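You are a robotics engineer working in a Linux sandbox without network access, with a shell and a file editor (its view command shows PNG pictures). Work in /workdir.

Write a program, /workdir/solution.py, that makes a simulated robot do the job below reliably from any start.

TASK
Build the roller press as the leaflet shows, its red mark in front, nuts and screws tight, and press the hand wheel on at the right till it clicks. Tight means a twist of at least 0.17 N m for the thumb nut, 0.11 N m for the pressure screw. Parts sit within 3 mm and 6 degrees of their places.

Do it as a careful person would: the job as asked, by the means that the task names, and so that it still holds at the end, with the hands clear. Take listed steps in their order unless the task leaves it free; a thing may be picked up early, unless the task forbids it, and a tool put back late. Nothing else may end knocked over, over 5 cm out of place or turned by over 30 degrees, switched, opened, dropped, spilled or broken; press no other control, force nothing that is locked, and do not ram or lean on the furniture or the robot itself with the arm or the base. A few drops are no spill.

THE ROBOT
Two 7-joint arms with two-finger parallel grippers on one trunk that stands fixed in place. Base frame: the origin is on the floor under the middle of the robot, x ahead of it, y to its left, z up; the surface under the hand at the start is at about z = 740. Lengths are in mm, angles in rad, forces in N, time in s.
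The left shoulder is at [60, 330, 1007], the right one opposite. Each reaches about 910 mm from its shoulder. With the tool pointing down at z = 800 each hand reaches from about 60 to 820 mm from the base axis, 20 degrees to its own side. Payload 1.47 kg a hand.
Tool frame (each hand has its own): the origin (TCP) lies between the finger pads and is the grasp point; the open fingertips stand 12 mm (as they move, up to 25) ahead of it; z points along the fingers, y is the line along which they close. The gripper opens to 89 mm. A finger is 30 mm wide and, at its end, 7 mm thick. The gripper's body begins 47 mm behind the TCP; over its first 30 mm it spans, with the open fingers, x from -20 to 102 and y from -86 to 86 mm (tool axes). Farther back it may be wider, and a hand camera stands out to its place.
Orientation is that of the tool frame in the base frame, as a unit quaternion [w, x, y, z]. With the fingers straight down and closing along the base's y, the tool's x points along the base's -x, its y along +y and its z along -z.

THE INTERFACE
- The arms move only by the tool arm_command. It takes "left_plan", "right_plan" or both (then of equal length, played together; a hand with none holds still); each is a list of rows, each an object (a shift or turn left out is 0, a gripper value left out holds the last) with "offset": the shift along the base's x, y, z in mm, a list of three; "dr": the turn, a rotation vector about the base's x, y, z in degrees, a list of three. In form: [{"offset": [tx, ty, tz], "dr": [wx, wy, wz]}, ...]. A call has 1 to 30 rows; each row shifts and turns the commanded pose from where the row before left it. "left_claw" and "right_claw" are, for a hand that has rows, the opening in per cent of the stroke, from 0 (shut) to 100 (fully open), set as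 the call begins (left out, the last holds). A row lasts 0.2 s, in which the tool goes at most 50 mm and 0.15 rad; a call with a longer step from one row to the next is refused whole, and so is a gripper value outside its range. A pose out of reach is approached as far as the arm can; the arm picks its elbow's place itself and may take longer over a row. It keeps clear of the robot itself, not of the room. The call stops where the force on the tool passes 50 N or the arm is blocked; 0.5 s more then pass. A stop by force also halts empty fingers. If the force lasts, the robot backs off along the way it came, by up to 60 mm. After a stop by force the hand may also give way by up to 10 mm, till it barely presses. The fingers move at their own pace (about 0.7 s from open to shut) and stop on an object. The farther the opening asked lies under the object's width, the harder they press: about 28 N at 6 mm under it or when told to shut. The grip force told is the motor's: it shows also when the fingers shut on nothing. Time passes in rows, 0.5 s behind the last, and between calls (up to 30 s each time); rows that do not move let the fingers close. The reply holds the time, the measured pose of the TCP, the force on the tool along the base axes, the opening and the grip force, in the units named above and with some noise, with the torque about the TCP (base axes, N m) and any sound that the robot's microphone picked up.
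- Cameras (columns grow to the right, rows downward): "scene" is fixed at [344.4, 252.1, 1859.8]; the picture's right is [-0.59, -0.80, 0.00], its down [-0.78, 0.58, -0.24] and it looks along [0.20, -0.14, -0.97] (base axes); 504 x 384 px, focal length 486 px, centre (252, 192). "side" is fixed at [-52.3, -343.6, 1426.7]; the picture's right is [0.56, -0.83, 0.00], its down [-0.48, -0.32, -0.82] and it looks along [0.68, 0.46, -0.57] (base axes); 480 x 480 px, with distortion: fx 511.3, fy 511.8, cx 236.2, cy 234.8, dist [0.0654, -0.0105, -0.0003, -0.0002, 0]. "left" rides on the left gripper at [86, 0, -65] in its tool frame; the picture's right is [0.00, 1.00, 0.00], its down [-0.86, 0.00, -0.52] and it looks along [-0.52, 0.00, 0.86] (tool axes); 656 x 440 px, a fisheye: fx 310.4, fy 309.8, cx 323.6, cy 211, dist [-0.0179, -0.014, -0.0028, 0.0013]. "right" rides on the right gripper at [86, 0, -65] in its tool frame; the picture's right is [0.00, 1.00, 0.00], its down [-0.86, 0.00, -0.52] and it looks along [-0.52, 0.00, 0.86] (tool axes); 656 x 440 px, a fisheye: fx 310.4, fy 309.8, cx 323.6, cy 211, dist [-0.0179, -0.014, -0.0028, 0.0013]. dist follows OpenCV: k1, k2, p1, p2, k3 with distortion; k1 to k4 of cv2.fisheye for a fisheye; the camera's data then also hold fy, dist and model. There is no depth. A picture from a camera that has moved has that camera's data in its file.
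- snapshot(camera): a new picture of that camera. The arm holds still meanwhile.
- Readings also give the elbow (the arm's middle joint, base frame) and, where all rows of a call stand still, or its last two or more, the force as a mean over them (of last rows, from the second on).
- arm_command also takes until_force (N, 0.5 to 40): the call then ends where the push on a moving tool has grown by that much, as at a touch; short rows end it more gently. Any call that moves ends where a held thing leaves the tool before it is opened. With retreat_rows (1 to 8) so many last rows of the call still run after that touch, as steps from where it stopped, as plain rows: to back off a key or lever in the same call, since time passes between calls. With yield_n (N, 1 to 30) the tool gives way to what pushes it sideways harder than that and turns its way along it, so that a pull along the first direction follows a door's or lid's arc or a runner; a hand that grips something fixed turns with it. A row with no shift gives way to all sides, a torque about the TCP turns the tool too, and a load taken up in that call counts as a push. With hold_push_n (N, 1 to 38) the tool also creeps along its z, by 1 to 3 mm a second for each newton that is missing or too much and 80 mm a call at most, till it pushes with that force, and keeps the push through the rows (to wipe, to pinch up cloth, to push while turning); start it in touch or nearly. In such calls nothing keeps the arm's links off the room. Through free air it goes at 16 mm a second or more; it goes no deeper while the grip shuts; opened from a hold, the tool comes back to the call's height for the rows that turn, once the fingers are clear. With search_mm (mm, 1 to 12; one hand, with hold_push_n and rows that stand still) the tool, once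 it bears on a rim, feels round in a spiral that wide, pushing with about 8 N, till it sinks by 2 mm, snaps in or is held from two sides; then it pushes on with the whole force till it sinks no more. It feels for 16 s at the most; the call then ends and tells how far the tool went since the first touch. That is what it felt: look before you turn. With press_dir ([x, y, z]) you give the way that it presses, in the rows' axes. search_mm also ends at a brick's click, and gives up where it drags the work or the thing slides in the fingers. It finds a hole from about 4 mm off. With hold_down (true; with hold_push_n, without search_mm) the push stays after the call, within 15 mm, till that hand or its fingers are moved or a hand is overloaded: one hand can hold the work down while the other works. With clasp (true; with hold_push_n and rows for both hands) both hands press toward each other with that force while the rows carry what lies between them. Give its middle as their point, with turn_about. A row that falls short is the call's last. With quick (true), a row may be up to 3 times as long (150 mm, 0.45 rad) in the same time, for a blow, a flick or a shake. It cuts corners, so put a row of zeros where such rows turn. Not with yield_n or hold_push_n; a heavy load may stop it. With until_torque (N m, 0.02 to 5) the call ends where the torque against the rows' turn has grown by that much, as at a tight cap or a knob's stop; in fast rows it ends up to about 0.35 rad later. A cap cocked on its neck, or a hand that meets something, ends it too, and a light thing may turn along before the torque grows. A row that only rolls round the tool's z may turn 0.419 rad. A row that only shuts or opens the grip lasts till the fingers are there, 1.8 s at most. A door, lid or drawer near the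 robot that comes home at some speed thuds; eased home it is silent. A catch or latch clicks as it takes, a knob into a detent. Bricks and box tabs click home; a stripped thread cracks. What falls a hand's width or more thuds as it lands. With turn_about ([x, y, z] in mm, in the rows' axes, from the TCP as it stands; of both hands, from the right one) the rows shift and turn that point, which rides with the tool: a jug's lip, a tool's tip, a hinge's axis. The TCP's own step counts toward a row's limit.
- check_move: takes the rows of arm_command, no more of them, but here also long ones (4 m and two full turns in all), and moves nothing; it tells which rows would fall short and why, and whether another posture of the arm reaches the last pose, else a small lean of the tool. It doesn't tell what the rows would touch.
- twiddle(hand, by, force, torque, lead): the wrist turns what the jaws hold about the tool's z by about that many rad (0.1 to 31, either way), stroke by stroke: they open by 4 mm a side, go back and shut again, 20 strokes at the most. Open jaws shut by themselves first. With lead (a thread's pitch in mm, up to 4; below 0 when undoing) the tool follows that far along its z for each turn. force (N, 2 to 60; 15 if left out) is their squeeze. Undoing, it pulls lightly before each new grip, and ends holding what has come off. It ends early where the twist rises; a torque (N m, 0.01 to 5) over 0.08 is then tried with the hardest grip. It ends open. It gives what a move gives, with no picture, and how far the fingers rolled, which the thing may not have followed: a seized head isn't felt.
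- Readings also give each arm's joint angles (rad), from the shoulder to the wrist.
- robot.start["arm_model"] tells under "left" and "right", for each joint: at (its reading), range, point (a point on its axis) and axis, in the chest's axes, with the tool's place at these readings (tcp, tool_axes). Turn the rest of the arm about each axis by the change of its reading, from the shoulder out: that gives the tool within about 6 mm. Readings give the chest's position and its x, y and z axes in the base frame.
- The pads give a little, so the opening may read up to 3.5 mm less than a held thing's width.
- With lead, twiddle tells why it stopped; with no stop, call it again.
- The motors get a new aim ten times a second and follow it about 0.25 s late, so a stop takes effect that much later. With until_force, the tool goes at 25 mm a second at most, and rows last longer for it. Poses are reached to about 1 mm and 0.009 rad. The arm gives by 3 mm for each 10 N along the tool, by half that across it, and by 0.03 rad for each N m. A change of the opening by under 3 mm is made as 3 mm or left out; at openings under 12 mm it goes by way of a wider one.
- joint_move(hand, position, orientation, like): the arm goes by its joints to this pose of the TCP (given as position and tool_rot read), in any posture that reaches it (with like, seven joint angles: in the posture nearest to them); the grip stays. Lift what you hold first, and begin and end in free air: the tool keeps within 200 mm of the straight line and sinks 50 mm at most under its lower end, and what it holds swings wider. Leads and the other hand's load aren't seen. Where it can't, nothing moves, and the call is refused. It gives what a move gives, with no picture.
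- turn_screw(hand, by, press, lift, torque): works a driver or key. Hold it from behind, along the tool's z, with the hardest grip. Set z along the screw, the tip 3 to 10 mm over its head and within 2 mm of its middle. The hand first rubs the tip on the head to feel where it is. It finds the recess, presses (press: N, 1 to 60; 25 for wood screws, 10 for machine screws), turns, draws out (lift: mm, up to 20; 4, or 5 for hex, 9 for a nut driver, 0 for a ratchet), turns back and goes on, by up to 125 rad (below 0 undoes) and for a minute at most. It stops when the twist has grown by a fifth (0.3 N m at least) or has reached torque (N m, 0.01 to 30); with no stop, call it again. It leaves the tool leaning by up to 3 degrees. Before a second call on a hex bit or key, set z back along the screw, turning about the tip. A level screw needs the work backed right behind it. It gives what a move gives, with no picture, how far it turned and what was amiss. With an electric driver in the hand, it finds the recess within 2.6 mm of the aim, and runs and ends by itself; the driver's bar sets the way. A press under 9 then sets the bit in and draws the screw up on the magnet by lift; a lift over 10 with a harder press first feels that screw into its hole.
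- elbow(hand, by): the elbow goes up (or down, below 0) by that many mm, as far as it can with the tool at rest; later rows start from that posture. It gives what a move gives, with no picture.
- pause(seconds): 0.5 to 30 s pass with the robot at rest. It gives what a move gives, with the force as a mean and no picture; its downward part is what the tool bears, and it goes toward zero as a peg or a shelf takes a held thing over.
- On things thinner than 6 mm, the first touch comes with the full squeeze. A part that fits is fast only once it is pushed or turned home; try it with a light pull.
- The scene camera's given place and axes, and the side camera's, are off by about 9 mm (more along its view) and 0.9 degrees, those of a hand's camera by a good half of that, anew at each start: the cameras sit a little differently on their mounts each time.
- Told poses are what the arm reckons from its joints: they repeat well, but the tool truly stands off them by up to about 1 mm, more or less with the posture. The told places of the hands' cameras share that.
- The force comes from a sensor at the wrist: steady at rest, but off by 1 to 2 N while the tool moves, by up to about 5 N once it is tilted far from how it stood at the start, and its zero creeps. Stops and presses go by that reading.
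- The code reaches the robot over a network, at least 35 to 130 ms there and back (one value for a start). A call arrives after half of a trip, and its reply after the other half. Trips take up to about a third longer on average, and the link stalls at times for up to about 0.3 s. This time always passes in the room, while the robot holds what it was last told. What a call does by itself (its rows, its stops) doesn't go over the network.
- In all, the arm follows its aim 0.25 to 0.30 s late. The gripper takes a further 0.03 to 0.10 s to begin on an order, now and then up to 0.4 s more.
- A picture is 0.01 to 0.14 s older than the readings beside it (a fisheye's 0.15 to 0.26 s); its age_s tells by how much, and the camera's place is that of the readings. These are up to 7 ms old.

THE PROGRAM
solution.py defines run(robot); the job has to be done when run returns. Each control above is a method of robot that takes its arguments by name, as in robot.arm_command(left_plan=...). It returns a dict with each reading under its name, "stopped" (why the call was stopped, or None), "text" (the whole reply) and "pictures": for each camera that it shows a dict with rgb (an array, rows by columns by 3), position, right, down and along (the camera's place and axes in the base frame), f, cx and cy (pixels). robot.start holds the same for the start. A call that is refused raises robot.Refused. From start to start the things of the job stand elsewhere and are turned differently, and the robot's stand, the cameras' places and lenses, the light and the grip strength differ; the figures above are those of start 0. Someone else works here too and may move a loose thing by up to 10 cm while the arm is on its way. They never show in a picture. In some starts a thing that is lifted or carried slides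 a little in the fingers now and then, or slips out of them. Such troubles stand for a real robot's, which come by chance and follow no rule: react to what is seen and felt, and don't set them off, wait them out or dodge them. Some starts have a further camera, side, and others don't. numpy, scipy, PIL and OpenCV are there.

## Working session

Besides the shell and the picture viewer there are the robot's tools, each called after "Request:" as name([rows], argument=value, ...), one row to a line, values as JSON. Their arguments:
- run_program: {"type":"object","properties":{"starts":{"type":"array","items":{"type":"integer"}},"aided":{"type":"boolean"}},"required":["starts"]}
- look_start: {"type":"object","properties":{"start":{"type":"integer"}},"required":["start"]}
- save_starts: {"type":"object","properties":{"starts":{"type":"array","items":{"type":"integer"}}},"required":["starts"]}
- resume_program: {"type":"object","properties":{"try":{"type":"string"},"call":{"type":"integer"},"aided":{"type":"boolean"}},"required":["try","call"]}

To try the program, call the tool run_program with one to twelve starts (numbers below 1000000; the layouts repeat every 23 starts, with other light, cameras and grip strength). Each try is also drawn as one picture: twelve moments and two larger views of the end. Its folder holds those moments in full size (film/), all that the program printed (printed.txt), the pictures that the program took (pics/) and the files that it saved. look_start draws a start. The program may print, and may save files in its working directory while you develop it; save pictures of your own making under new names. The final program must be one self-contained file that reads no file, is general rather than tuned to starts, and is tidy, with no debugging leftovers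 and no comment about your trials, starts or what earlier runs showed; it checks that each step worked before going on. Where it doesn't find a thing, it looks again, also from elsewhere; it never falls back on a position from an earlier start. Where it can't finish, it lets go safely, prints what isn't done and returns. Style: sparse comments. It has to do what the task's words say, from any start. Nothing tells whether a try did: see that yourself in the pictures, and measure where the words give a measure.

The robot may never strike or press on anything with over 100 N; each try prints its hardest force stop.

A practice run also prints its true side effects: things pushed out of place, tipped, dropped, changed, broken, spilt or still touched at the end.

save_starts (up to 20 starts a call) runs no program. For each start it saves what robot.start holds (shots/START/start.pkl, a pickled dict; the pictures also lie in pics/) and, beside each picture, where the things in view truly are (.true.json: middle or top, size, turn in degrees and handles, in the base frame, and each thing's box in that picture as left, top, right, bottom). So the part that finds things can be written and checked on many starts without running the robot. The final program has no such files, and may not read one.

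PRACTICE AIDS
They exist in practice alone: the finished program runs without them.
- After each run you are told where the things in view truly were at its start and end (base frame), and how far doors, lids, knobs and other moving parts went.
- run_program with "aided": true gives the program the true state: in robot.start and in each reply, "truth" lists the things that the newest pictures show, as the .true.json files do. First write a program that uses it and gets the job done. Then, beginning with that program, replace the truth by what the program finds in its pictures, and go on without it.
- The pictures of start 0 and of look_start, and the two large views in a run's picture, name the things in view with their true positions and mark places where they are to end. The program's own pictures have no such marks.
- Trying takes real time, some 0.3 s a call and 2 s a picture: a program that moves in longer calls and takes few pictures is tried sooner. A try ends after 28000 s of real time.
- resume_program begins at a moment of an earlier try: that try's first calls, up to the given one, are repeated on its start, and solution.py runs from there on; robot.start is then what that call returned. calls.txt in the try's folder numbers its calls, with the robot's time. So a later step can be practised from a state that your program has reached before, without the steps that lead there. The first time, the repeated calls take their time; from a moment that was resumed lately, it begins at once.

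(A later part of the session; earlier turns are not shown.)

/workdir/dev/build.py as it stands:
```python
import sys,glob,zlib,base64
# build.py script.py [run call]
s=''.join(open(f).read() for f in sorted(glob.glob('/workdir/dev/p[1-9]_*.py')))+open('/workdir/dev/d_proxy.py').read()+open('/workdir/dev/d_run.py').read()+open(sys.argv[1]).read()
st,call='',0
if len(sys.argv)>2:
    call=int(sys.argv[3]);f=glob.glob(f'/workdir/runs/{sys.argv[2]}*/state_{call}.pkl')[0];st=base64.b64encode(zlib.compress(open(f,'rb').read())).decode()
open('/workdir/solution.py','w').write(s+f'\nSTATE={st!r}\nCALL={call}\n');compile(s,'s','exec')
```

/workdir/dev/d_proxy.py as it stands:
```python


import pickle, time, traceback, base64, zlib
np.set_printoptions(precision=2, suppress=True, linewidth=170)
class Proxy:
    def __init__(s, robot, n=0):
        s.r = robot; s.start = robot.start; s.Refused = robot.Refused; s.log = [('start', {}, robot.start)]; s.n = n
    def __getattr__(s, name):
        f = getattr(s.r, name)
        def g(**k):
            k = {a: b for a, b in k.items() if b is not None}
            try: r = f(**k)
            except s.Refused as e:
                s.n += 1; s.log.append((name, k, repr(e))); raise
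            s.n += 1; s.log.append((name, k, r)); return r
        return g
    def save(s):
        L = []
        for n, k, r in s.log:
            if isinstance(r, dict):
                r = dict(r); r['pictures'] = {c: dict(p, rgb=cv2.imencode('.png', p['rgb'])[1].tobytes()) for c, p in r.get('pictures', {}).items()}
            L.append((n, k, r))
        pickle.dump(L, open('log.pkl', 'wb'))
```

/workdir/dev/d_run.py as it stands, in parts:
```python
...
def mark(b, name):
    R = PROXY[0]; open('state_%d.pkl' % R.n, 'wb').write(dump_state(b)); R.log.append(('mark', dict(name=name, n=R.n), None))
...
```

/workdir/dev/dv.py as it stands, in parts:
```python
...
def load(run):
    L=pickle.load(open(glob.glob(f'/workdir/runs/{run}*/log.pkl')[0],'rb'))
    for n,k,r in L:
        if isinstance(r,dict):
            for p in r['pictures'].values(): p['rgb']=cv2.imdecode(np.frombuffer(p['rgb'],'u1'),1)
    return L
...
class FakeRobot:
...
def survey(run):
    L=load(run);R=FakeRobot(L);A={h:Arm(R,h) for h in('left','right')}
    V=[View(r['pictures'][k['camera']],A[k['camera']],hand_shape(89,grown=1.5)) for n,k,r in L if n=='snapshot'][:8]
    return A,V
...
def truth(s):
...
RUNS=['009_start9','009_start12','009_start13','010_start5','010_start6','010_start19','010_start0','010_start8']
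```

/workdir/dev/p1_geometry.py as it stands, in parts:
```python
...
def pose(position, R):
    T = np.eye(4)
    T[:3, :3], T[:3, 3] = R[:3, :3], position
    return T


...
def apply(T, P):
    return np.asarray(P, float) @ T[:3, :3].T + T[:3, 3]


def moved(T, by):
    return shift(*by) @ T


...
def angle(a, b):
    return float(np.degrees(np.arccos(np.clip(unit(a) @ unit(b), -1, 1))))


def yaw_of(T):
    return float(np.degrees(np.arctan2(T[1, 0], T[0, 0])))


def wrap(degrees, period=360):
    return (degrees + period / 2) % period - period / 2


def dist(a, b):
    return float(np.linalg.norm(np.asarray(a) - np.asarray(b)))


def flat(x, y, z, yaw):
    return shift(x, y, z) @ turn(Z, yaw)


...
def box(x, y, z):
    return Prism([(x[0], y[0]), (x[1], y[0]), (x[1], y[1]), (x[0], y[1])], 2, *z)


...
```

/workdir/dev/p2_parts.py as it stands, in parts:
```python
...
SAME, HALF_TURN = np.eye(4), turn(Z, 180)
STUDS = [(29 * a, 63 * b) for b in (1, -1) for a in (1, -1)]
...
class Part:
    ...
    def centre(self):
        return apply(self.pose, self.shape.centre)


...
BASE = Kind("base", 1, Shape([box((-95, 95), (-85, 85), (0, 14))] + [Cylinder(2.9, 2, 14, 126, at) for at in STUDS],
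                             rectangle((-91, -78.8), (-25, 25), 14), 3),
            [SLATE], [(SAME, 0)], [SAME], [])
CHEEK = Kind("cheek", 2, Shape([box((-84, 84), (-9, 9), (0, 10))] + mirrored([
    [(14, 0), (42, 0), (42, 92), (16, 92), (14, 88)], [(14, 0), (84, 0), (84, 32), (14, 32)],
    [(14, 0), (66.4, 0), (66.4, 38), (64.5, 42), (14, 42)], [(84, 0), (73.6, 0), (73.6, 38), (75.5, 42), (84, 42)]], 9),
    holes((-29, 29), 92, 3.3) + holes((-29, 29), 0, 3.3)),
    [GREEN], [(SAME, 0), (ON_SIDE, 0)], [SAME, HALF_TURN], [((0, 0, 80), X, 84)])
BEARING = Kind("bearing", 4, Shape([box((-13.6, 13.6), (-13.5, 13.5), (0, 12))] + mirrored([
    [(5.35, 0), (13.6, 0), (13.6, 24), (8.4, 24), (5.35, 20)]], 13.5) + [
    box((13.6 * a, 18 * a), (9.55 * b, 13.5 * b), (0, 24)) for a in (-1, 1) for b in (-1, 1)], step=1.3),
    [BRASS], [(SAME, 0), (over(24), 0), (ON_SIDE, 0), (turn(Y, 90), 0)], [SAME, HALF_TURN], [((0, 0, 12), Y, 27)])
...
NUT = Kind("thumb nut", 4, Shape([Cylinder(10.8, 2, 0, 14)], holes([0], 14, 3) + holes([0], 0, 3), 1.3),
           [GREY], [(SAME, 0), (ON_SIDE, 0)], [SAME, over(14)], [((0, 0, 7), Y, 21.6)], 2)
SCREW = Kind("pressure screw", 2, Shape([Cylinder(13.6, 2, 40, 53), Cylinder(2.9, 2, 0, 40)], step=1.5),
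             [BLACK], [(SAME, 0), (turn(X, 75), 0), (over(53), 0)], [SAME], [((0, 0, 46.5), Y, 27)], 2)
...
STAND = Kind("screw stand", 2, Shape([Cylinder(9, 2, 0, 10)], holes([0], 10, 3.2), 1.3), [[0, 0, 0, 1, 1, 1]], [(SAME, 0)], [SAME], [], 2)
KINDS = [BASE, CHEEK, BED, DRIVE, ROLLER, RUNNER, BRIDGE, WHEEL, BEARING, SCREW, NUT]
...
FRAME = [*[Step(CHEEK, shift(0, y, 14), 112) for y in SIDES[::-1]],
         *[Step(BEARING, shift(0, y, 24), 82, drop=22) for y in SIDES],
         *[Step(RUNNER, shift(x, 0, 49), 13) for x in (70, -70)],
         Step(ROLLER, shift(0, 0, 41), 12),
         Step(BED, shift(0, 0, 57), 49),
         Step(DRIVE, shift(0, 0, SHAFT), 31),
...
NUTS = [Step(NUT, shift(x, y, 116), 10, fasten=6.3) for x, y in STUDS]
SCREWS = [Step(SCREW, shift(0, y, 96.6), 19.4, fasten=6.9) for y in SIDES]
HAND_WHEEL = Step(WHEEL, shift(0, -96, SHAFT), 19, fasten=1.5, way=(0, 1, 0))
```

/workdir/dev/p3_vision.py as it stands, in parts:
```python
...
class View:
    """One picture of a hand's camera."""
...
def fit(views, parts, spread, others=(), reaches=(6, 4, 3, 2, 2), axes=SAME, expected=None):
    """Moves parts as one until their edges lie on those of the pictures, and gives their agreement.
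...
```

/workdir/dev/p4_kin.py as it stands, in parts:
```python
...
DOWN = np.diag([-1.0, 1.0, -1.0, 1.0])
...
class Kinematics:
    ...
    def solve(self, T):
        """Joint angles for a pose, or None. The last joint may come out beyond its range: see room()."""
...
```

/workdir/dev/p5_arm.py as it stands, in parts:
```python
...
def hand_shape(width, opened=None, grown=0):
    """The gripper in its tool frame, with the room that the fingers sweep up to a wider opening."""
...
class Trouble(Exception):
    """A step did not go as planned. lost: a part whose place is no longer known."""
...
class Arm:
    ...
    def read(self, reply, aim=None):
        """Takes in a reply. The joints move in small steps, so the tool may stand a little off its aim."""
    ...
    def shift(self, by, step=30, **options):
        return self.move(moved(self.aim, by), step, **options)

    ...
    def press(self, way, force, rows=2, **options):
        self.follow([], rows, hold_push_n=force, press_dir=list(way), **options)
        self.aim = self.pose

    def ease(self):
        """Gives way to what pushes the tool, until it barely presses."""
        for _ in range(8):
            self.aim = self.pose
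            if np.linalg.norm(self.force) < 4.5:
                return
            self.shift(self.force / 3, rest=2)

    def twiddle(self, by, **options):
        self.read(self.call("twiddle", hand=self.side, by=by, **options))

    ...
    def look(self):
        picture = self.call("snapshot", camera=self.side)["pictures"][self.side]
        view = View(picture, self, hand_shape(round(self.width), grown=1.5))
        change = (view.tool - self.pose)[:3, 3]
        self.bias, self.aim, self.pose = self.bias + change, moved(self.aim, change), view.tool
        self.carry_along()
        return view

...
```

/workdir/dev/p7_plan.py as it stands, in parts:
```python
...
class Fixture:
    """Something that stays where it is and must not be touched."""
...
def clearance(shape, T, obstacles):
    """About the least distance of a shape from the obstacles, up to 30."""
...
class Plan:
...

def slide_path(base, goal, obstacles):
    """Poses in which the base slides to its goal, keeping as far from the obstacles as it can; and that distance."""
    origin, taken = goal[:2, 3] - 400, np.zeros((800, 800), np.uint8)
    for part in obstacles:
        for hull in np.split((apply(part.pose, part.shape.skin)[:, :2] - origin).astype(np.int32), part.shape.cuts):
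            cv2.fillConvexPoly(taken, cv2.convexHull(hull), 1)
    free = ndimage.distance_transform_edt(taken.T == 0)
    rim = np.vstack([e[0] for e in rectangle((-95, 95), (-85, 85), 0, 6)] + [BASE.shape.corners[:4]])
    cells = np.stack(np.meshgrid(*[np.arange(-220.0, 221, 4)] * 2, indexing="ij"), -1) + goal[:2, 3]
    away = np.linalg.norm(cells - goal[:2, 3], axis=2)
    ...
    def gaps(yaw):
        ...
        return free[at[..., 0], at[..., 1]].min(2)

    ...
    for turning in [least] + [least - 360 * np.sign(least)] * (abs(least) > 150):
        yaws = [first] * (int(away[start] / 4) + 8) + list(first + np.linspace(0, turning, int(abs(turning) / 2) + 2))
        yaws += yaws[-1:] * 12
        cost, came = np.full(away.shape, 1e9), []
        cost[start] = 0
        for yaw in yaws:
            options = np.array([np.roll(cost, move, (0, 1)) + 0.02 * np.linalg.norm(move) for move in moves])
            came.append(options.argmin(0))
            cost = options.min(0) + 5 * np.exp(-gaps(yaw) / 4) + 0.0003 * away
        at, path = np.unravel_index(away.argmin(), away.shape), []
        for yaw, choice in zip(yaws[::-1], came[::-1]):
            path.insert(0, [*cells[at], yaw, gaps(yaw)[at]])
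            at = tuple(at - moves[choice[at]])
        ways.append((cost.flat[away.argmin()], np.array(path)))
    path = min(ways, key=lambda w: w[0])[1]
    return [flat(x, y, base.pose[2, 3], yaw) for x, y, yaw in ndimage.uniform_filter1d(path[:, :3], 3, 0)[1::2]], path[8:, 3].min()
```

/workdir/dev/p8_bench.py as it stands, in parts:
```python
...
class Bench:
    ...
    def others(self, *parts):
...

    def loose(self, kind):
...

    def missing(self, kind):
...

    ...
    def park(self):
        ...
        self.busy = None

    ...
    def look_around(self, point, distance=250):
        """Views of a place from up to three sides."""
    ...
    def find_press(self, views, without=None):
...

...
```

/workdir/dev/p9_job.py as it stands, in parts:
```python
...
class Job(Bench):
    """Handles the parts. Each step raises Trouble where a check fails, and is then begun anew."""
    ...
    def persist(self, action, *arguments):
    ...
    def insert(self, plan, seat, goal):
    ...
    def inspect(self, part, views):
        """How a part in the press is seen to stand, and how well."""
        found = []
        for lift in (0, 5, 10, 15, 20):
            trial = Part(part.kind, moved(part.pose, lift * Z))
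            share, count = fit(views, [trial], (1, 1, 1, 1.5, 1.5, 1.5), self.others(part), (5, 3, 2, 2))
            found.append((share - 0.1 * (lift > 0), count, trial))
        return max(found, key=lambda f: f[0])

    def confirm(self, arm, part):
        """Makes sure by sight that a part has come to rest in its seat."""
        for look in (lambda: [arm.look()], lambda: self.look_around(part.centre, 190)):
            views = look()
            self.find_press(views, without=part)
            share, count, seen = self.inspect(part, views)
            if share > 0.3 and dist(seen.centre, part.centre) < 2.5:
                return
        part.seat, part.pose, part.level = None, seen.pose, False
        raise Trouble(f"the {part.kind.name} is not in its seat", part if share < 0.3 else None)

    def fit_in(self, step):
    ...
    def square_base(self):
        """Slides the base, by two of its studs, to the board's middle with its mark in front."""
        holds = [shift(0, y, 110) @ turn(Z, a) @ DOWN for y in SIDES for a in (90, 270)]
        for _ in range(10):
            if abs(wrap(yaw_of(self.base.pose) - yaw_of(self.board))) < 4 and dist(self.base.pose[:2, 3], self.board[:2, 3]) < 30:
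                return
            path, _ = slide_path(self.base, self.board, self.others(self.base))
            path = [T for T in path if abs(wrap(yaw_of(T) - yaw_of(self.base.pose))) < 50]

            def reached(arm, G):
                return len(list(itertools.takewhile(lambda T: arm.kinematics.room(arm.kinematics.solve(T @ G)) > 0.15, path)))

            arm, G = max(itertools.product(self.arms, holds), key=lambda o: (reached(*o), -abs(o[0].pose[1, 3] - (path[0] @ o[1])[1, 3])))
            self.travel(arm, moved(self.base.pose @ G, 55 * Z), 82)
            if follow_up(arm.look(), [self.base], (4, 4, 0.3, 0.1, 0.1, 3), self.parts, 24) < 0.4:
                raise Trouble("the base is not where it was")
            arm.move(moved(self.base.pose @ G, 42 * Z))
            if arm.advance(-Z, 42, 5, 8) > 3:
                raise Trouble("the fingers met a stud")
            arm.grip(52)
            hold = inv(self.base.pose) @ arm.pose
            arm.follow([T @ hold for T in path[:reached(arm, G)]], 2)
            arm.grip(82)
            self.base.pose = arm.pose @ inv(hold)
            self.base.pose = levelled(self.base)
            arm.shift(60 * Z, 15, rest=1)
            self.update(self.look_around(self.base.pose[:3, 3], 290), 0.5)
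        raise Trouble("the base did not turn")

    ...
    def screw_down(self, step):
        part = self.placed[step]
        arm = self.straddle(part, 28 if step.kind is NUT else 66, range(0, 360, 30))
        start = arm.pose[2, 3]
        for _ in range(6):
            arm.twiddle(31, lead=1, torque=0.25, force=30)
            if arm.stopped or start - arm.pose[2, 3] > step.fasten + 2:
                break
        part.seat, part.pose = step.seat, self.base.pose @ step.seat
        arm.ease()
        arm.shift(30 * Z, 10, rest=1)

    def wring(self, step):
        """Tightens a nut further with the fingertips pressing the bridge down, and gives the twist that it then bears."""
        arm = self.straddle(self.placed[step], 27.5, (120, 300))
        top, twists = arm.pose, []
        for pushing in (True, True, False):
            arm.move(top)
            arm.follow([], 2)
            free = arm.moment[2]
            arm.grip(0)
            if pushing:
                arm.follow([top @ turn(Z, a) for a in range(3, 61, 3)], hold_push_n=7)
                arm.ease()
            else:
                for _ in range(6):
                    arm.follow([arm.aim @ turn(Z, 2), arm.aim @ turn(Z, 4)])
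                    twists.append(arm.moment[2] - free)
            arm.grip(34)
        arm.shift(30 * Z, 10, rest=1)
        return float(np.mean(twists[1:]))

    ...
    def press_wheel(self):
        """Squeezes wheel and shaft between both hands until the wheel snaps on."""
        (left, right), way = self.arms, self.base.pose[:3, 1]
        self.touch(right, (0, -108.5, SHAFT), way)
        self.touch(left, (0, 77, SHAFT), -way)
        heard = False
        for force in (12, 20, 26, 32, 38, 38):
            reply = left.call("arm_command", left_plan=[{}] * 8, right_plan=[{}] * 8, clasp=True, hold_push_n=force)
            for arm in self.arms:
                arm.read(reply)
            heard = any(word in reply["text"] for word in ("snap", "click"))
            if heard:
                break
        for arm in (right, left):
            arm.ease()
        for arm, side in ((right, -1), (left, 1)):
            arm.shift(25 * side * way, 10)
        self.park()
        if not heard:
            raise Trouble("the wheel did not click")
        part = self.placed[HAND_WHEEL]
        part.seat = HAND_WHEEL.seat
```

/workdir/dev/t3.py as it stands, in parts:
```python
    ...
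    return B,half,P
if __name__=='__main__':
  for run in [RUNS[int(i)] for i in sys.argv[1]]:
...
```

```bash
cd /workdir/dev; cat > t7.py <<'E'
from dv import *
def replay(run):
    L=load(run);R=FakeRobot(L);J=Job(R);A={a.side:a for a in J.arms}
    V=[View(r['pictures'][k['camera']],A[k['camera']],hand_shape(89,grown=1.5)) for n,k,r in L if n=='snapshot'][:9 if run[:3]>'011' else 8]
    J.overview=lambda:V
    for a in J.arms:a.swing_to=lambda T:None
    J.survey();return J,V
if __name__=='__main__':
  for run in [RUNS[int(i)] for i in sys.argv[1]]:
    t=time.time();J,V=replay(run)
    print(run,'%.0fs'%(time.time()-t),'missing',[k.name for k in KINDS if J.missing(k)],'weak',[(p.kind.name,round(p.quality,2)) for p in J.parts if p.quality<.5],'board',J.board[:2,3],round(yaw_of(J.board),1),'base',J.base.pose[:2,3],round(yaw_of(J.base.pose)),'stands',[s.pose[:2,3] for s in J.fixed if s.shape is STAND.shape],[p.centre for p in J.loose(SCREW)])
    pickle.dump(([(p.kind.name,p.pose) for p in J.parts],J.board,J.half,[s.pose for s in J.fixed if s.shape is STAND.shape]),open('sv%s.pkl'%run[9:],'wb'))
    t=time.time();path,gap=slide_path(J.base,J.board,J.others(J.base));print('  path',len(path),gap,'%.1fs'%(time.time()-t),[(*(T[:2,3]-J.board[:2,3]).round().astype(int).tolist(),round(yaw_of(T))) for T in path[::5]],flush=True)
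E
export OMP_NUM_THREADS=1; (python t7.py 0123 > o1.txt 2>&1 &) ; python t7.py 4567 > o2.txt 2>&1; sleep 15; cat o1.txt o2.txt
```

```text
009_start9 37s missing [] weak [] board [626.84  83.54] 1.1 base [518.07  94.65] 92 stands [array([ 518.64, -263.72]), array([ 519.94, -323.79])] [array([ 518.64, -263.72,  772.51]), array([ 508.63, -316.14,  759.48])]
  path 47 8.94427190999916 2.7s [(-100, 8, 92), (-60, 12, 92), (-20, 9, 92), (-4, 4, 92), (-28, 4, 80), (-64, 11, 61), (-52, -8, 41), (-16, -8, 21), (4, 4, 2), (4, 4, 1)]
009_start12 47s missing [] weak [] board [606. 130.] 0.0 base [623.96 126.88] 93 stands [array([ 489.18, -276.22]), array([ 489.29, -216.02])] [array([ 489.18, -276.22,  772.52]), array([ 489.29, -216.02,  772.52])]
  path 36 12.041594578792296 2.5s [(8, -4, 93), (-1, -4, 93), (-40, 3, 76), (-71, 12, 56), (-52, -12, 36), (-12, -8, 16), (0, 0, 0), (0, 0, 0)]
009_start13 38s missing [] weak [] board [714.  28.] 0.0 base [609.63  16.33] -2 stands [array([ 590.8, -315.2]), array([ 590.76, -375.49])] [array([ 590.8 , -315.2 ,  772.51]), array([ 590.76, -375.49,  772.51])]
  path 24 33.37663853655727 0.2s [(-96, -4, -2), (-56, 4, -2), (-16, 4, -2), (0, 0, -2), (0, 0, 0)]
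010_start5 39s missing [] weak [] board [634.  42.] 0.0 base [601.19  37.62] 174 stands [array([ 519.63, -366.31]), array([ 519.8 , -305.97])] [array([ 519.63, -366.31,  772.51]), array([ 543.78, -302.78,  755.67])]
  path 61 20.615528128088304 13.4s [(-32, -4, 174), (-48, 0, 174), (-88, 0, -177), (-128, -3, -157), (-140, 21, -137), (-140, 32, -117), (-140, 13, -97), (-148, 4, -77), (-140, 19, -58), (-108, 20, -38), (-68, 8, -18), (-28, 4, 0), (0, 0, 0)]
010_start6 51s missing [] weak [('bearing', np.float32(0.45))] board [606. 136.] 0.0 base [604.61 129.99] 0 stands [array([ 489.1 , -276.17]), array([ 489.34, -216.07])] [array([ 489.1 , -276.17,  772.51]), array([ 489.34, -216.07,  772.52])]
  path 12 35.0 0.2s [(0, -1, 0), (0, 0, 0), (0, 0, 0)]
010_start19 41s missing [] weak [] board [674.39 176.21] -0.8 base [674.58 176.97] -1 stands [array([ 553.23, -227.54]), array([ 554.25, -167.35])] [array([ 553.23, -227.54,  772.51]), array([ 564.12, -139.22,  755.66])]
  path 11 34.0 0.1s [(0, 0, -1), (0, 0, -1), (0, 0, -1)]
010_start0 41s missing [] weak [] board [611.27 177.28] -1.3 base [611.85 176.57] -1 stands [array([ 487.93, -226.51]), array([ 489.41, -166.41])] [array([ 487.93, -226.51,  772.51]), array([ 464.72, -157.09,  755.67])]
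  path 11 21.0 0.2s [(0, -7, -1), (0, -8, -1), (0, -1, -1)]
010_start8 54s missing [] weak [] board [608. 232.] 0.0 base [604.93 230.91] 0 stands [array([ 489.03, -114.7 ]), array([ 488.94, -174.71])] [array([ 489.03, -114.7 ,  772.52]), array([ 512.18, -190.58,  759.31])]
  path 11 20.12461179749811 0.1s [(3, -7, 0), (4, -8, 0), (3, -4, 0)]
```

```bash
cd /workdir/dev; python - <<'E'
def sub(f,a,b):
    s=open(f).read(); assert s.count(a)==1,(f,a,s.count(a)); open(f,'w').write(s.replace(a,b))
sub('p7_plan.py','+ 0.0003 * away','+ 0.0003 * away + 0.002 * np.maximum(away - 75, 0) ** 2')
sub('p7_plan.py','def slide_path(','''def place_cost(T, arms, obstacles):
    """How badly a place suits the base: its studs must be in reach of an upright hand, and the parts clear of it."""
    def bend(arm, x, y):
        q = arm.kinematics.solve(T @ shift(x, y, 175) @ HALF_TURN @ DOWN)
        return 0 if q is None else q[3]

    least = min(max(bend(arm, x, y) for arm in arms) for x, y in STUDS)
    return 10 * max(0.95 - least, 0) + max(25 - clearance(BASE.shape, T, obstacles), 0) / 8


def slide_path(''')
E
cat > t8.py <<'E'
from dv import *
for s in range(23):
    class R: start=pickle.load(open(f'/workdir/shots/{s}/start.pkl','rb'))
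    A=[Arm(R,h) for h in('left','right')];P=truth(s);b=[p for p in P if p.kind is BASE][0];O=[p for p in P if p is not b]
    T=flat(*b.pose[:3,3],0)
    def bend(arm,x,y):
        q=arm.kinematics.solve(T@shift(x,y,175)@HALF_TURN@DOWN);return 0 if q is None else round(float(q[3]),2)
    best=min(((place_cost(moved(T,[x,y,0]),A,O)+np.hypot(x,y)/60,x,y) for x in range(-100,101,20) for y in range(-40,41,20)))
    print(s,b.pose[:2,3],round(yaw_of(b.pose)),[[bend(a,x,y) for x,y in STUDS[::2]] for a in A],'cost %.1f'%place_cost(T,A,O),'best %.1f %d %d'%best)
E
OMP_NUM_THREADS=1 python t8.py
```

```text
0 [613. 176.] -1 [[1.59, 1.41], [0, 0]] cost 0.2 best 0.2 0 0
1 [609. 187.] 0 [[1.62, 1.46], [0, 0]] cost 0.0 best 0.0 0 0
2 [606. 138.] 0 [[1.59, 1.36], [0, 0.52]] cost 0.4 best 0.4 0 0
3 [605.  80.] 0 [[1.51, 1.18], [0, 1.04]] cost 0.0 best 0.0 0 0
4 [605. 130.] 0 [[1.59, 1.35], [0, 0.69]] cost 0.0 best 0.0 0 0
5 [601.  38.] 173 [[1.45, 1.03], [0, 1.24]] cost 0.0 best 0.0 0 0
6 [605. 130.] 0 [[1.59, 1.35], [0, 0.69]] cost 0.0 best 0.0 0 0
7 [609. 128.] -1 [[1.56, 1.32], [0, 0.65]] cost 1.7 best 0.7 40 0
8 [605. 230.] 0 [[1.66, 1.55], [0, 0]] cost 0.9 best 0.4 20 0
9 [517.  94.] 92 [[1.94, 1.69], [0.85, 1.51]] cost 0.5 best 0.5 0 0
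10 [623. 137.] -1 [[1.5, 1.25], [0, 0]] cost 0.0 best 0.0 0 0
11 [622. 134.] 1 [[1.5, 1.25], [0, 0]] cost 0.0 best 0.0 0 0
12 [624. 127.] 94 [[1.48, 1.21], [0, 0]] cost 0.0 best 0.0 0 0
13 [609.  16.] -2 [[1.35, 0.82], [0, 1.26]] cost 1.2 best 0.3 0 20
14 [689. 199.] 4 [[1.12, 0.87], [0, 0]] cost 0.8 best 0.3 -20 0
15 [623.  38.] 1 [[1.33, 0.82], [0, 1.09]] cost 0.0 best 0.0 0 0
16 [605. 180.] 0 [[1.64, 1.46], [0, 0]] cost 0.0 best 0.0 0 0
17 [623.  81.] 1 [[1.41, 1.05], [0, 0.87]] cost 0.0 best 0.0 0 0
18 [605. 130.] 0 [[1.59, 1.35], [0, 0.69]] cost 0.0 best 0.0 0 0
19 [675. 177.] -1 [[1.21, 0.96], [0, 0]] cost 0.0 best 0.0 0 0
20 [659. 142.] 0 [[1.28, 0.98], [0, 0]] cost 0.0 best 0.0 0 0
21 [618. 131.] 0 [[1.52, 1.27], [0, 0]] cost 0.0 best 0.0 0 0
22 [605. 130.] 0 [[1.59, 1.35], [0, 0.69]] cost 0.0 best 0.0 0 0
```

```bash
cd /workdir/dev; python - <<'E'
def sub(f,a,b):
    s=open(f).read(); assert s.count(a)==1,(f,a,s.count(a)); open(f,'w').write(s.replace(a,b))
sub('p9_job.py','''to the board's middle with its mark in front."""''','''to a good place on the board with its mark in front."""''')
sub('p9_job.py','''            if abs(wrap(yaw_of(self.base.pose) - yaw_of(self.board))) < 4 and dist(self.base.pose[:2, 3], self.board[:2, 3]) < 30:
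                return
            path, _ = slide_path(self.base, self.board, self.others(self.base))
''','''            others = self.others(self.base)
            goal = min((self.board @ shift(x, y) for x in range(-80, 81, 20) for y in range(-20, 21, 10)),
                       key=lambda T: place_cost(T, self.arms, others) + dist(T, self.board) / 60)
            if abs(wrap(yaw_of(self.base.pose) - yaw_of(goal))) < 4.5 and (
                    place_cost(self.base.pose, self.arms, others) < place_cost(goal, self.arms, others) + 2):
                return
            path = slide_path(self.base, goal, others)
''')
sub('p7_plan.py','as it can; and that distance."""','as it can."""')
sub('p7_plan.py','[1::2]], path[8:, 3].min()','[1::2]]')
sub('p7_plan.py','path.insert(0, [*cells[at], yaw, gaps(yaw)[at]])','path.insert(0, [*cells[at], yaw])')
sub('p7_plan.py','uniform_filter1d(path[:, :3], 3, 0)','uniform_filter1d(path, 3, 0)')
sub('p9_job.py','''        start = arm.pose[2, 3]
        for _ in range(6):
            arm.twiddle(31, lead=1, torque=0.25, force=30)
            if arm.stopped or start - arm.pose[2, 3] > step.fasten + 2:
                break
        part.seat, part.pose = step.seat, self.base.pose @ step.seat
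        arm.ease()
        arm.shift(30 * Z, 10, rest=1)
''','''        lowest = arm.pose[2, 3] - (part.seat - step.seat)[2, 3] - (1.8 if step.kind is NUT else 4)
        for _ in range(6):
            arm.twiddle(float(np.clip(2 * np.pi * (arm.pose[2, 3] - lowest), 1, 31)), lead=1, torque=0.25, force=30)
            firm = "twist" in (arm.stopped or "")
            if firm or arm.pose[2, 3] < lowest + 0.5:
                break
        arm.ease()
        arm.shift(30 * Z, 10, rest=1)
        part.seat, view = step.seat, arm.look()
        self.find_press([view], without=part)
        high = self.inspect(part, [view])[1].centre[2] - part.centre[2]
        if high > 3:
            part.seat = moved(step.seat, min(high, step.fasten) * Z)
        if high > 3 or step.kind is SCREW and not firm:
            raise Trouble(f"the {part.kind.name} is not screwed down")
''')
sub('p9_job.py','''            share, count = fit(views, [trial], (1, 1, 1, 1.5, 1.5, 1.5), self.others(part), (5, 3, 2, 2))
            found.append((share - 0.1 * (lift > 0), count, trial))''','''            share, _ = fit(views, [trial], (1, 1, 1, 1.5, 1.5, 1.5), self.others(part), (5, 3, 2, 2))
            found.append((share - 0.1 * (lift > 0), trial))''')
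sub('p9_job.py','share, count, seen = self.inspect','share, seen = self.inspect')
sub('p9_job.py','''        part = self.placed[HAND_WHEEL]
        part.seat = HAND_WHEEL.seat
''','''        self.placed[HAND_WHEEL].seat = HAND_WHEEL.seat

    # ------------------------------------------------------------ the whole job

    def check(self):
        views = self.look_around(apply(self.base.pose, 70 * Z), 260)
        self.find_press(views)
        for part in self.press()[1:]:
            share, seen = self.inspect(part, views)
            if share > 0.4 and dist(seen.centre, part.centre) > 3:
                print(f"Not done: a {part.kind.name} seems {dist(seen.centre, part.centre):.0f} mm off its seat")

    def tasks(self):
        tasks = [("find the parts", self.survey), ("square the base", self.square_base)]
        for step in [*FRAME, *NUTS, *SCREWS, HAND_WHEEL]:
            tasks.append((f"fit a {step.kind.name}", self.fit_in, step))
            if step in NUTS + SCREWS:
                tasks.append((f"screw a {step.kind.name} down", self.screw_down, step))
            if step is NUTS[-1]:
                tasks += [("tighten a thumb nut", self.wring, nut) for nut in NUTS]
            if step is SCREWS[-1]:
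                tasks += [("tighten a pressure screw", self.screw_down, screw) for screw in SCREWS[::-1]]
        return tasks + [("press the hand wheel on", self.press_wheel), ("check the press", self.check)]
''')
sub('p9_job.py','''        return float(np.mean(twists[1:]))''','''        print("twist", np.round(twists, 2))''')
E
cat > s1.py <<'E'
STOP = 99
def script(b, R):
    tasks = b.tasks()
    for i in range(getattr(b, 'done', 0), min(STOP, len(tasks))):
        b.done = i; mark(b, '%d %s' % (i, tasks[i][0])); b.persist(*tasks[i][1:])
    b.done = i + 1; mark(b, 'end'); b.park()
E
cat > t9.py <<'E'
from t7 import *
KN={k.name:k for k in KINDS}
for run in [RUNS[int(i)] for i in sys.argv[1]]:
    L=load(run);J=Job(FakeRobot(L));P,J.board,J.half,S=pickle.load(open('sv%s.pkl'%run[9:],'rb'));J.parts=[Part(KN[n],T) for n,T in P];J.base=J.loose(BASE)[0]
    a,b=J.half;J.fixed=[Fixture(box((-a,a),(-b,b),(-40,0)),J.board)]+[Part(STAND,T) for T in S]
    if abs(yaw_of(J.base.pose))>15:
        print([(*(T[:2,3]-J.board[:2,3]).round().astype(int).tolist(),round(yaw_of(T)),round(clearance(BASE.shape,T,J.others(J.base)))) for T in slide_path(J.base,J.board,J.others(J.base))[::4]]);J.base.pose=J.board
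    o=[]
    def take(part,plan):
        o.append('%s %s%.1f %d/%d'%(part.kind.name[:4],plan.arm.side[0],plan.cost,angle((part.pose@plan.take)[:3,2],-Z),angle(plan.leave[:3,2],-Z)));J.cur=part
        if part.kind in(CHEEK,BEARING,NUT):J.vacated.append(part.centre[:2])
    def put(arm,T): J.cur.pose=T;o.append('RELAY')
    J.take=take;J.put_down=put;J.insert=J.confirm=J.look_around=J.update=lambda *a:None
    t=time.time()
    for st in [*FRAME,*NUTS,*SCREWS,HAND_WHEEL]:
        try: J.fit_in(st)
        except Trouble as e: o.append(str(e))
    print(run,'%.0fs'%(time.time()-t),' | '.join(o),flush=True)
E
export OMP_NUM_THREADS=1; (python t9.py 0123 > o1.txt 2>&1 &) ; python t9.py 4567 > o2.txt 2>&1; sleep 25; cat o1.txt o2.txt
```

```text
[(-100, 8, 92, 16), (-68, 12, 92, 15), (-36, 12, 92, 17), (-5, 4, 92, 19), (-4, 4, 92, 19), (-28, 4, 80, 21), (-57, 8, 65, 17), (-68, 8, 49, 14), (-39, -12, 33, 10), (-9, -8, 17, 21), (4, 4, 2, 22), (4, 4, 1, 21)]
009_start9 37s chee l0.6 0/0 | chee l0.6 0/0 | bear l3.2 0/0 | bear l3.2 0/0 | runn l0.4 0/0 | runn r0.4 0/0 | bed  r0.6 0/0 | slid l0.0 5/0 | driv r1.0 15/15 | bear l2.5 0/0 | bear l2.2 0/0 | brid r2.8 15/15 | brid r1.2 0/0 | thum l0.6 0/0 | thum l0.6 0/0 | thum l0.6 0/0 | thum r0.6 0/0 | pres l0.9 14/15 | pres l5.8 58/30 | hand r0.2 0/0
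[(8, -4, 93, 29), (0, -4, 93, 28), (-24, 0, 83, 23), (-56, 8, 68, 20), (-72, 11, 52, 16), (-52, -12, 36, 12), (-20, -8, 20, 19), (0, 0, 4, 24), (0, 0, 0, 30)]
009_start12 25s chee l0.6 0/0 | chee l0.6 0/0 | bear l3.2 0/0 | bear l3.2 0/0 | runn l0.4 0/0 | runn l0.4 0/0 | bed  l0.6 15/0 | slid l0.0 4/0 | driv r1.0 15/15 | bear l2.5 0/0 | bear l2.2 0/0 | brid r4.9 29/30 | brid r1.2 0/0 | thum l0.6 0/0 | thum l0.6 0/0 | thum l0.6 0/0 | thum l0.6 0/0 | pres l0.1 0/0 | pres r0.0 0/0 | hand r0.2 0/0
009_start13 64s chee l1.9 15/14 | chee l3.6 30/29 | bear l3.2 0/0 | bear l3.2 0/0 | runn r0.8 0/15 | runn r0.4 0/0 | bed  r0.6 15/0 | slid l0.0 0/0 | driv r2.5 30/0 | bear l2.5 0/0 | bear l2.2 0/0 | brid r1.4 0/0 | brid r1.2 0/0 | thum l1.7 0/0 | thum r0.6 0/0 | thum r0.6 0/0 | thum r2.0 15/14 | pres r0.6 0/0 | pres r0.0 0/0 | hand r0.4 15/0
010_start6 36s chee l0.6 0/0 | chee l0.6 0/0 | bear l5.3 7/14 | bear l7.8 45/44 | runn l0.4 0/0 | runn l0.4 0/0 | bed  l0.6 15/0 | slid l0.0 4/0 | driv r1.0 15/15 | bear l2.5 0/0 | bear l2.2 0/0 | brid l4.9 30/29 | brid r1.2 0/0 | thum l0.6 0/0 | thum l0.6 0/0 | thum l0.6 0/0 | thum l0.6 0/0 | pres l0.2 0/0 | pres r0.0 0/0 | hand r0.2 0/0
010_start19 27s chee l0.6 0/0 | chee l0.6 0/0 | bear l3.2 0/0 | bear l3.2 0/0 | runn l0.7 0/0 | runn r0.9 0/15 | bed  l1.1 15/0 | slid l0.0 4/0 | driv l4.7 33/14 | bear l2.5 0/0 | bear l2.2 0/0 | brid l4.9 30/29 | brid r3.7 15/14 | thum l0.6 0/0 | thum l0.6 0/0 | thum l0.6 0/0 | thum l0.6 0/0 | pres l0.9 14/14 | pres r4.6 44/29 | hand r0.8 15/15
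010_start0 24s chee l0.6 0/0 | chee l0.6 0/0 | bear l3.2 0/0 | bear l3.2 0/0 | runn l0.4 0/0 | runn l0.4 0/0 | bed  l0.6 15/0 | slid l0.0 5/0 | driv l1.2 15/0 | bear l2.5 0/0 | bear l2.2 0/0 | brid l2.7 15/14 | brid r2.7 15/14 | thum l0.6 0/0 | thum l0.6 0/0 | thum l0.6 0/0 | thum l0.6 0/0 | pres l0.6 0/0 | pres l4.3 44/29 | hand r0.2 0/0
010_start8 26s chee l0.6 0/0 | chee l0.6 0/0 | bear l3.2 0/0 | bear l3.2 0/0 | runn l0.4 0/0 | runn l0.4 0/0 | bed  l0.3 0/0 | slid l0.0 0/0 | driv l0.6 15/0 | bear l2.5 0/0 | bear l2.2 0/0 | brid l1.2 0/0 | brid l2.7 15/14 | thum l0.6 0/0 | thum l0.6 0/0 | thum l0.6 0/0 | thum l0.6 0/0 | pres l0.0 0/0 | pres r6.2 59/29 | hand r0.5 0/15
```

```bash
cd /workdir/dev; tail -2 o1.txt | cut -c1-600; python build.py s1.py
```

```text
[(-32, 0, 174, 30), (-32, 0, 174, 30), (-33, 0, 172, 29), (-64, 8, 156, 22), (-76, 4, 140, 13), (-60, -8, 124, 12), (-32, -12, 108, 15), (-17, 0, 92, 19), (-48, 3, 76, 21), (-76, 7, 60, 13), (-63, -5, 44, 16), (-36, -15, 28, 14), (-7, -7, 12, 24), (0, 0, 0, 30), (0, 0, 0, 30)]
010_start5 22s chee l1.0 0/0 | chee l0.6 0/0 | bear l3.2 0/0 | bear l3.2 0/0 | runn r0.8 0/15 | runn r0.4 0/0 | bed  r0.3 0/0 | slid l0.1 7/0 | driv r0.6 15/0 | bear l2.5 0/0 | bear l2.2 0/0 | brid r2.7 15/15 | brid r1.2 0/0 | thum l0.6 0/0 | thum l0.6 0/0 | thum r0.6 0/0 | thum l0.6 0/0 | pres r0.9 14/15 | pres r5.2 46/30 | hand r0.2 0/0
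```

Request:
run_program(starts=[12,0,5,9])

```text
start 12: the program ran to its end; ended at 4357 s after 1209 calls; force stops 0; side effects: none; picture: runs/029_start12/film.png
truly, at the start (base frame, mm): press base middle [624.0, 127.0, 809.0], turned 4.0 degrees; bed roller middle [667.0, -75.0, 762.0], turned -180.0 degrees; drive roller middle [732.0, -88.0, 762.0], turned -180.0 degrees; side cheek middle [660.0, 265.0, 792.0], turned -90.0 degrees; thin runner middle [608.0, -75.0, 754.0], turned -180.0 degrees; brass bearing middle [492.0, 310.0, 758.0], turned -67.0 degrees; brass bearing middle [493.0, 406.0, 758.0], turned -90.0 degrees; red bridge middle [600.0, -210.0, 757.0], turned -90.0 degrees; side cheek middle [660.0, 327.0, 792.0], turned -90.0 degrees; thin runner middle [558.0, -75.0, 754.0], turned -180.0 degrees; brass bearing middle [739.0, 366.0, 758.0], turned 79.0 degrees; brass bearing middle [493.0, 474.0, 758.0], turned -90.0 degrees; red bridge middle [600.0, -265.0, 757.0], turned -90.0 degrees; sliding bed middle [641.0, 504.0, 763.0], turned 94.0 degrees; thumb nut middle [490.0, 5.0, 753.0], turned -90.0 degrees; thumb nut middle [490.0, -48.0, 753.0], turned -90.0 degrees
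truly, at the end (base frame, mm): press base middle [571.0, 112.0, 809.0], turned -48.0 degrees; bed roller middle [663.0, -75.0, 762.0], turned 0.0 degrees; drive roller middle [728.0, -88.0, 762.0], turned 0.0 degrees; side cheek middle [660.0, 265.0, 792.0], turned -90.0 degrees; thin runner middle [604.0, -75.0, 754.0], turned 0.0 degrees; brass bearing middle [492.0, 310.0, 758.0], turned -67.0 degrees; brass bearing middle [493.0, 406.0, 758.0], turned -90.0 degrees; red bridge middle [600.0, -210.0, 757.0], turned -90.0 degrees; side cheek middle [660.0, 327.0, 792.0], turned -90.0 degrees; thin runner middle [554.0, -86.0, 754.0], turned 0.0 degrees; brass bearing middle [739.0, 366.0, 758.0], turned 79.0 degrees; brass bearing middle [493.0, 474.0, 758.0], turned -90.0 degrees; red bridge middle [600.0, -265.0, 757.0], turned -90.0 degrees; sliding bed middle [641.0, 505.0, 763.0], turned 94.0 degrees; thumb nut middle [490.0, 5.0, 753.0], turned -90.0 degrees; thumb nut middle [490.0, -48.0, 753.0], turned -90.0 degrees
the base did not turn: looking again
the base did not turn: looking again
the base did not turn: looking again
the base did not turn: looking again
the base did not turn: looking again
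the base did not turn: looking again
the base did not turn: looking again
the base did not turn: looking again
.done = i; mark(b, '%d %s' % (i, tasks[i][0])); b.persist(*tasks[i][1:])
                                                     ~~~~~~~~~^^^^^^^^^^^^^^^
  File "solution.py", line 1407, in persist
    raise trouble
  File "solution.py", line 1401, in persist
    return action(*arguments)
  File "solution.py", line 1649, in square_base
    raise Trouble("the base did not turn")
<run_path>.Trouble: the base did not turn

real 5569 calls 1209

start 0: the program ran to its end; ended at 2419 s after 832 calls; force stops 0; side effects: none; picture: runs/029_start0/film.png
truly, at the start (base frame, mm): press base middle [613.0, 176.0, 809.0], turned -91.0 degrees; bed roller middle [671.0, -30.0, 762.0], turned 179.0 degrees; drive roller middle [735.0, -45.0, 762.0], turned 179.0 degrees; side cheek middle [670.0, 310.0, 792.0], turned -91.0 degrees; thin runner middle [612.0, -29.0, 754.0], turned 179.0 degrees; brass bearing middle [530.0, 301.0, 758.0], turned 100.0 degrees; brass bearing middle [506.0, 454.0, 758.0], turned -91.0 degrees; red bridge middle [601.0, -164.0, 757.0], turned -91.0 degrees; side cheek middle [672.0, 372.0, 792.0], turned -91.0 degrees; thin runner middle [562.0, -28.0, 754.0], turned 179.0 degrees; brass bearing middle [476.0, 364.0, 758.0], turned 106.0 degrees; brass bearing middle [508.0, 522.0, 758.0], turned -91.0 degrees; red bridge middle [600.0, -219.0, 757.0], turned -91.0 degrees; sliding bed middle [653.0, 538.0, 764.0], turned 101.0 degrees; thumb nut middle [495.0, 53.0, 753.0], turned -91.0 degrees; thumb nut middle [494.0, 0.0, 753.0], turned -91.0 degrees
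truly, at the end (base frame, mm): press base middle [613.0, 175.0, 809.0], turned -91.0 degrees; bed roller middle [612.0, 174.0, 787.0], turned 179.0 degrees; drive roller middle [612.0, 160.0, 825.0], turned 178.0 degrees; side cheek middle [614.0, 238.0, 806.0], turned -92.0 degrees; thin runner middle [683.0, 174.0, 795.0], turned -1.0 degrees; brass bearing middle [614.0, 237.0, 782.0], turned 89.0 degrees; brass bearing middle [614.0, 237.0, 830.0], turned -91.0 degrees; red bridge middle [615.0, 239.0, 857.0], turned -91.0 degrees; side cheek middle [611.0, 113.0, 806.0], turned -91.0 degrees; thin runner middle [543.0, 177.0, 795.0], turned -1.0 degrees; brass bearing middle [611.0, 113.0, 782.0], turned 89.0 degrees; brass bearing middle [611.0, 112.0, 830.0], turned 89.0 degrees; red bridge middle [612.0, 113.0, 857.0], turned -91.0 degrees; sliding bed middle [613.0, 175.0, 814.0], turned -92.0 degrees; thumb nut middle [585.0, 239.0, 869.0], turned 160.0 degrees; thumb nut middle [643.0, 238.0, 869.0], turned -106.0 degrees
twist [0.19 0.26 0.3  0.27 0.26 0.34]
twist [0.15 0.2  0.36 0.26 0.31 0.26]
twist [0.2  0.26 0.14 0.16 0.22 0.22]
twist [0.16 0.12 0.25 0.19 0.2  0.23]
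Not done: a bed roller seems 10 mm off its seat
real 4470 calls 832

start 5: the program ran to its end; ended at 3799 s after 1269 calls; force stops 0; side effects: none; picture: runs/029_start5/film.png
truly, at the start (base frame, mm): press base middle [601.0, 38.0, 809.0], turned 83.0 degrees; bed roller middle [697.0, -165.0, 762.0], turned -180.0 degrees; drive roller middle [762.0, -179.0, 762.0], turned 180.0 degrees; side cheek middle [690.0, 175.0, 792.0], turned -90.0 degrees; thin runner middle [638.0, -165.0, 754.0], turned -180.0 degrees; brass bearing middle [565.0, 201.0, 758.0], turned -159.0 degrees; brass bearing middle [523.0, 316.0, 758.0], turned -90.0 degrees; red bridge middle [630.0, -300.0, 757.0], turned -90.0 degrees; side cheek middle [690.0, 237.0, 792.0], turned -90.0 degrees; thin runner middle [588.0, -165.0, 754.0], turned -180.0 degrees; brass bearing middle [517.0, 443.0, 758.0], turned 7.0 degrees; brass bearing middle [523.0, 384.0, 758.0], turned -90.0 degrees; red bridge middle [630.0, -355.0, 757.0], turned -90.0 degrees; sliding bed middle [738.0, 401.0, 764.0], turned 93.0 degrees; thumb nut middle [520.0, -85.0, 753.0], turned -90.0 degrees; thumb nut middle [520.0, -138.0, 753.0], turned -90.0 degrees
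truly, at the end (base frame, mm): press base middle [553.0, 43.0, 809.0], turned 52.0 degrees; bed roller middle [702.0, -164.0, 762.0], turned 180.0 degrees; drive roller middle [767.0, -178.0, 762.0], turned 180.0 degrees; side cheek middle [692.0, 176.0, 792.0], turned -90.0 degrees; thin runner middle [643.0, -164.0, 754.0], turned 180.0 degrees; brass bearing middle [567.0, 202.0, 758.0], turned -160.0 degrees; brass bearing middle [526.0, 317.0, 758.0], turned -90.0 degrees; red bridge middle [631.0, -299.0, 757.0], turned -90.0 degrees; side cheek middle [692.0, 238.0, 792.0], turned -90.0 degrees; thin runner middle [593.0, -164.0, 754.0], turned 180.0 degrees; brass bearing middle [520.0, 444.0, 758.0], turned 7.0 degrees; brass bearing middle [526.0, 385.0, 758.0], turned -90.0 degrees; red bridge middle [631.0, -354.0, 757.0], turned -90.0 degrees; sliding bed middle [741.0, 403.0, 764.0], turned 93.0 degrees; thumb nut middle [522.0, -84.0, 753.0], turned -90.0 degrees; thumb nut middle [521.0, -137.0, 753.0], turned -90.0 degrees
the base did not turn: looking again
the base did not turn: looking again
the base did not turn: looking again
the base did not turn: looking again
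the base did not turn: looking again
the base did not turn: looking again
the base did not turn: looking again
the base did not turn: looking again
.done = i; mark(b, '%d %s' % (i, tasks[i][0])); b.persist(*tasks[i][1:])
                                                     ~~~~~~~~~^^^^^^^^^^^^^^^
  File "solution.py", line 1407, in persist
    raise trouble
  File "solution.py", line 1401, in persist
    return action(*arguments)
  File "solution.py", line 1649, in square_base
    raise Trouble("the base did not turn")
<run_path>.Trouble: the base did not turn

real 4092 calls 1269

start 9: the program ran to its end; ended at 4363 s after 991 calls; force stops 0; side effects: none; picture: runs/029_start9/film.png
truly, at the start (base frame, mm): press base middle [517.0, 94.0, 808.0], turned 2.0 degrees; bed roller middle [693.0, -120.0, 762.0], turned -179.0 degrees; drive roller middle [758.0, -132.0, 762.0], turned -179.0 degrees; side cheek middle [678.0, 220.0, 792.0], turned -89.0 degrees; thin runner middle [634.0, -121.0, 754.0], turned -179.0 degrees; brass bearing middle [488.0, 223.0, 758.0], turned -169.0 degrees; brass bearing middle [508.0, 357.0, 758.0], turned -89.0 degrees; red bridge middle [629.0, -257.0, 757.0], turned -89.0 degrees; side cheek middle [677.0, 282.0, 792.0], turned -89.0 degrees; thin runner middle [584.0, -123.0, 754.0], turned -179.0 degrees; brass bearing middle [525.0, 506.0, 758.0], turned -105.0 degrees; brass bearing middle [507.0, 425.0, 758.0], turned -89.0 degrees; red bridge middle [630.0, -312.0, 757.0], turned -89.0 degrees; sliding bed middle [728.0, 470.0, 762.0], turned -6.0 degrees; thumb nut middle [513.0, -31.0, 753.0], turned -12.0 degrees; thumb nut middle [515.0, -97.0, 753.0], turned -89.0 degrees
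truly, at the end (base frame, mm): press base middle [556.0, 72.0, 805.0], turned -82.0 degrees; bed roller middle [884.0, -96.0, 762.0], turned 178.0 degrees; drive roller middle [949.0, -112.0, 762.0], turned 178.0 degrees; side cheek middle [888.0, 244.0, 792.0], turned -92.0 degrees; thin runner middle [825.0, -94.0, 754.0], turned 178.0 degrees; brass bearing middle [698.0, 259.0, 758.0], turned -173.0 degrees; brass bearing middle [726.0, 391.0, 758.0], turned -92.0 degrees; red bridge middle [811.0, -228.0, 757.0], turned -92.0 degrees; side cheek middle [890.0, 306.0, 792.0], turned -92.0 degrees; thin runner middle [775.0, -92.0, 754.0], turned 178.0 degrees; brass bearing middle [750.0, 539.0, 758.0], turned -109.0 degrees; brass bearing middle [728.0, 459.0, 758.0], turned -92.0 degrees; red bridge middle [809.0, -283.0, 757.0], turned -92.0 degrees; sliding bed middle [951.0, 492.0, 762.0], turned -10.0 degrees; thumb nut middle [708.0, 3.0, 753.0], turned -15.0 degrees; thumb nut middle [707.0, -63.0, 753.0], turned -92.0 degrees
the base did not turn: looking again
the base is not where it was: looking again
the base is not where it was: looking again
the base did not turn: looking again
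the base did not turn: looking again
the base did not turn: looking again
the base did not turn: looking again
the base did not turn: looking again
.done = i; mark(b, '%d %s' % (i, tasks[i][0])); b.persist(*tasks[i][1:])
                                                     ~~~~~~~~~^^^^^^^^^^^^^^^
  File "solution.py", line 1407, in persist
    raise trouble
  File "solution.py", line 1401, in persist
    return action(*arguments)
  File "solution.py", line 1649, in square_base
    raise Trouble("the base did not turn")
<run_path>.Trouble: the base did not turn

real 6093 calls 991
```

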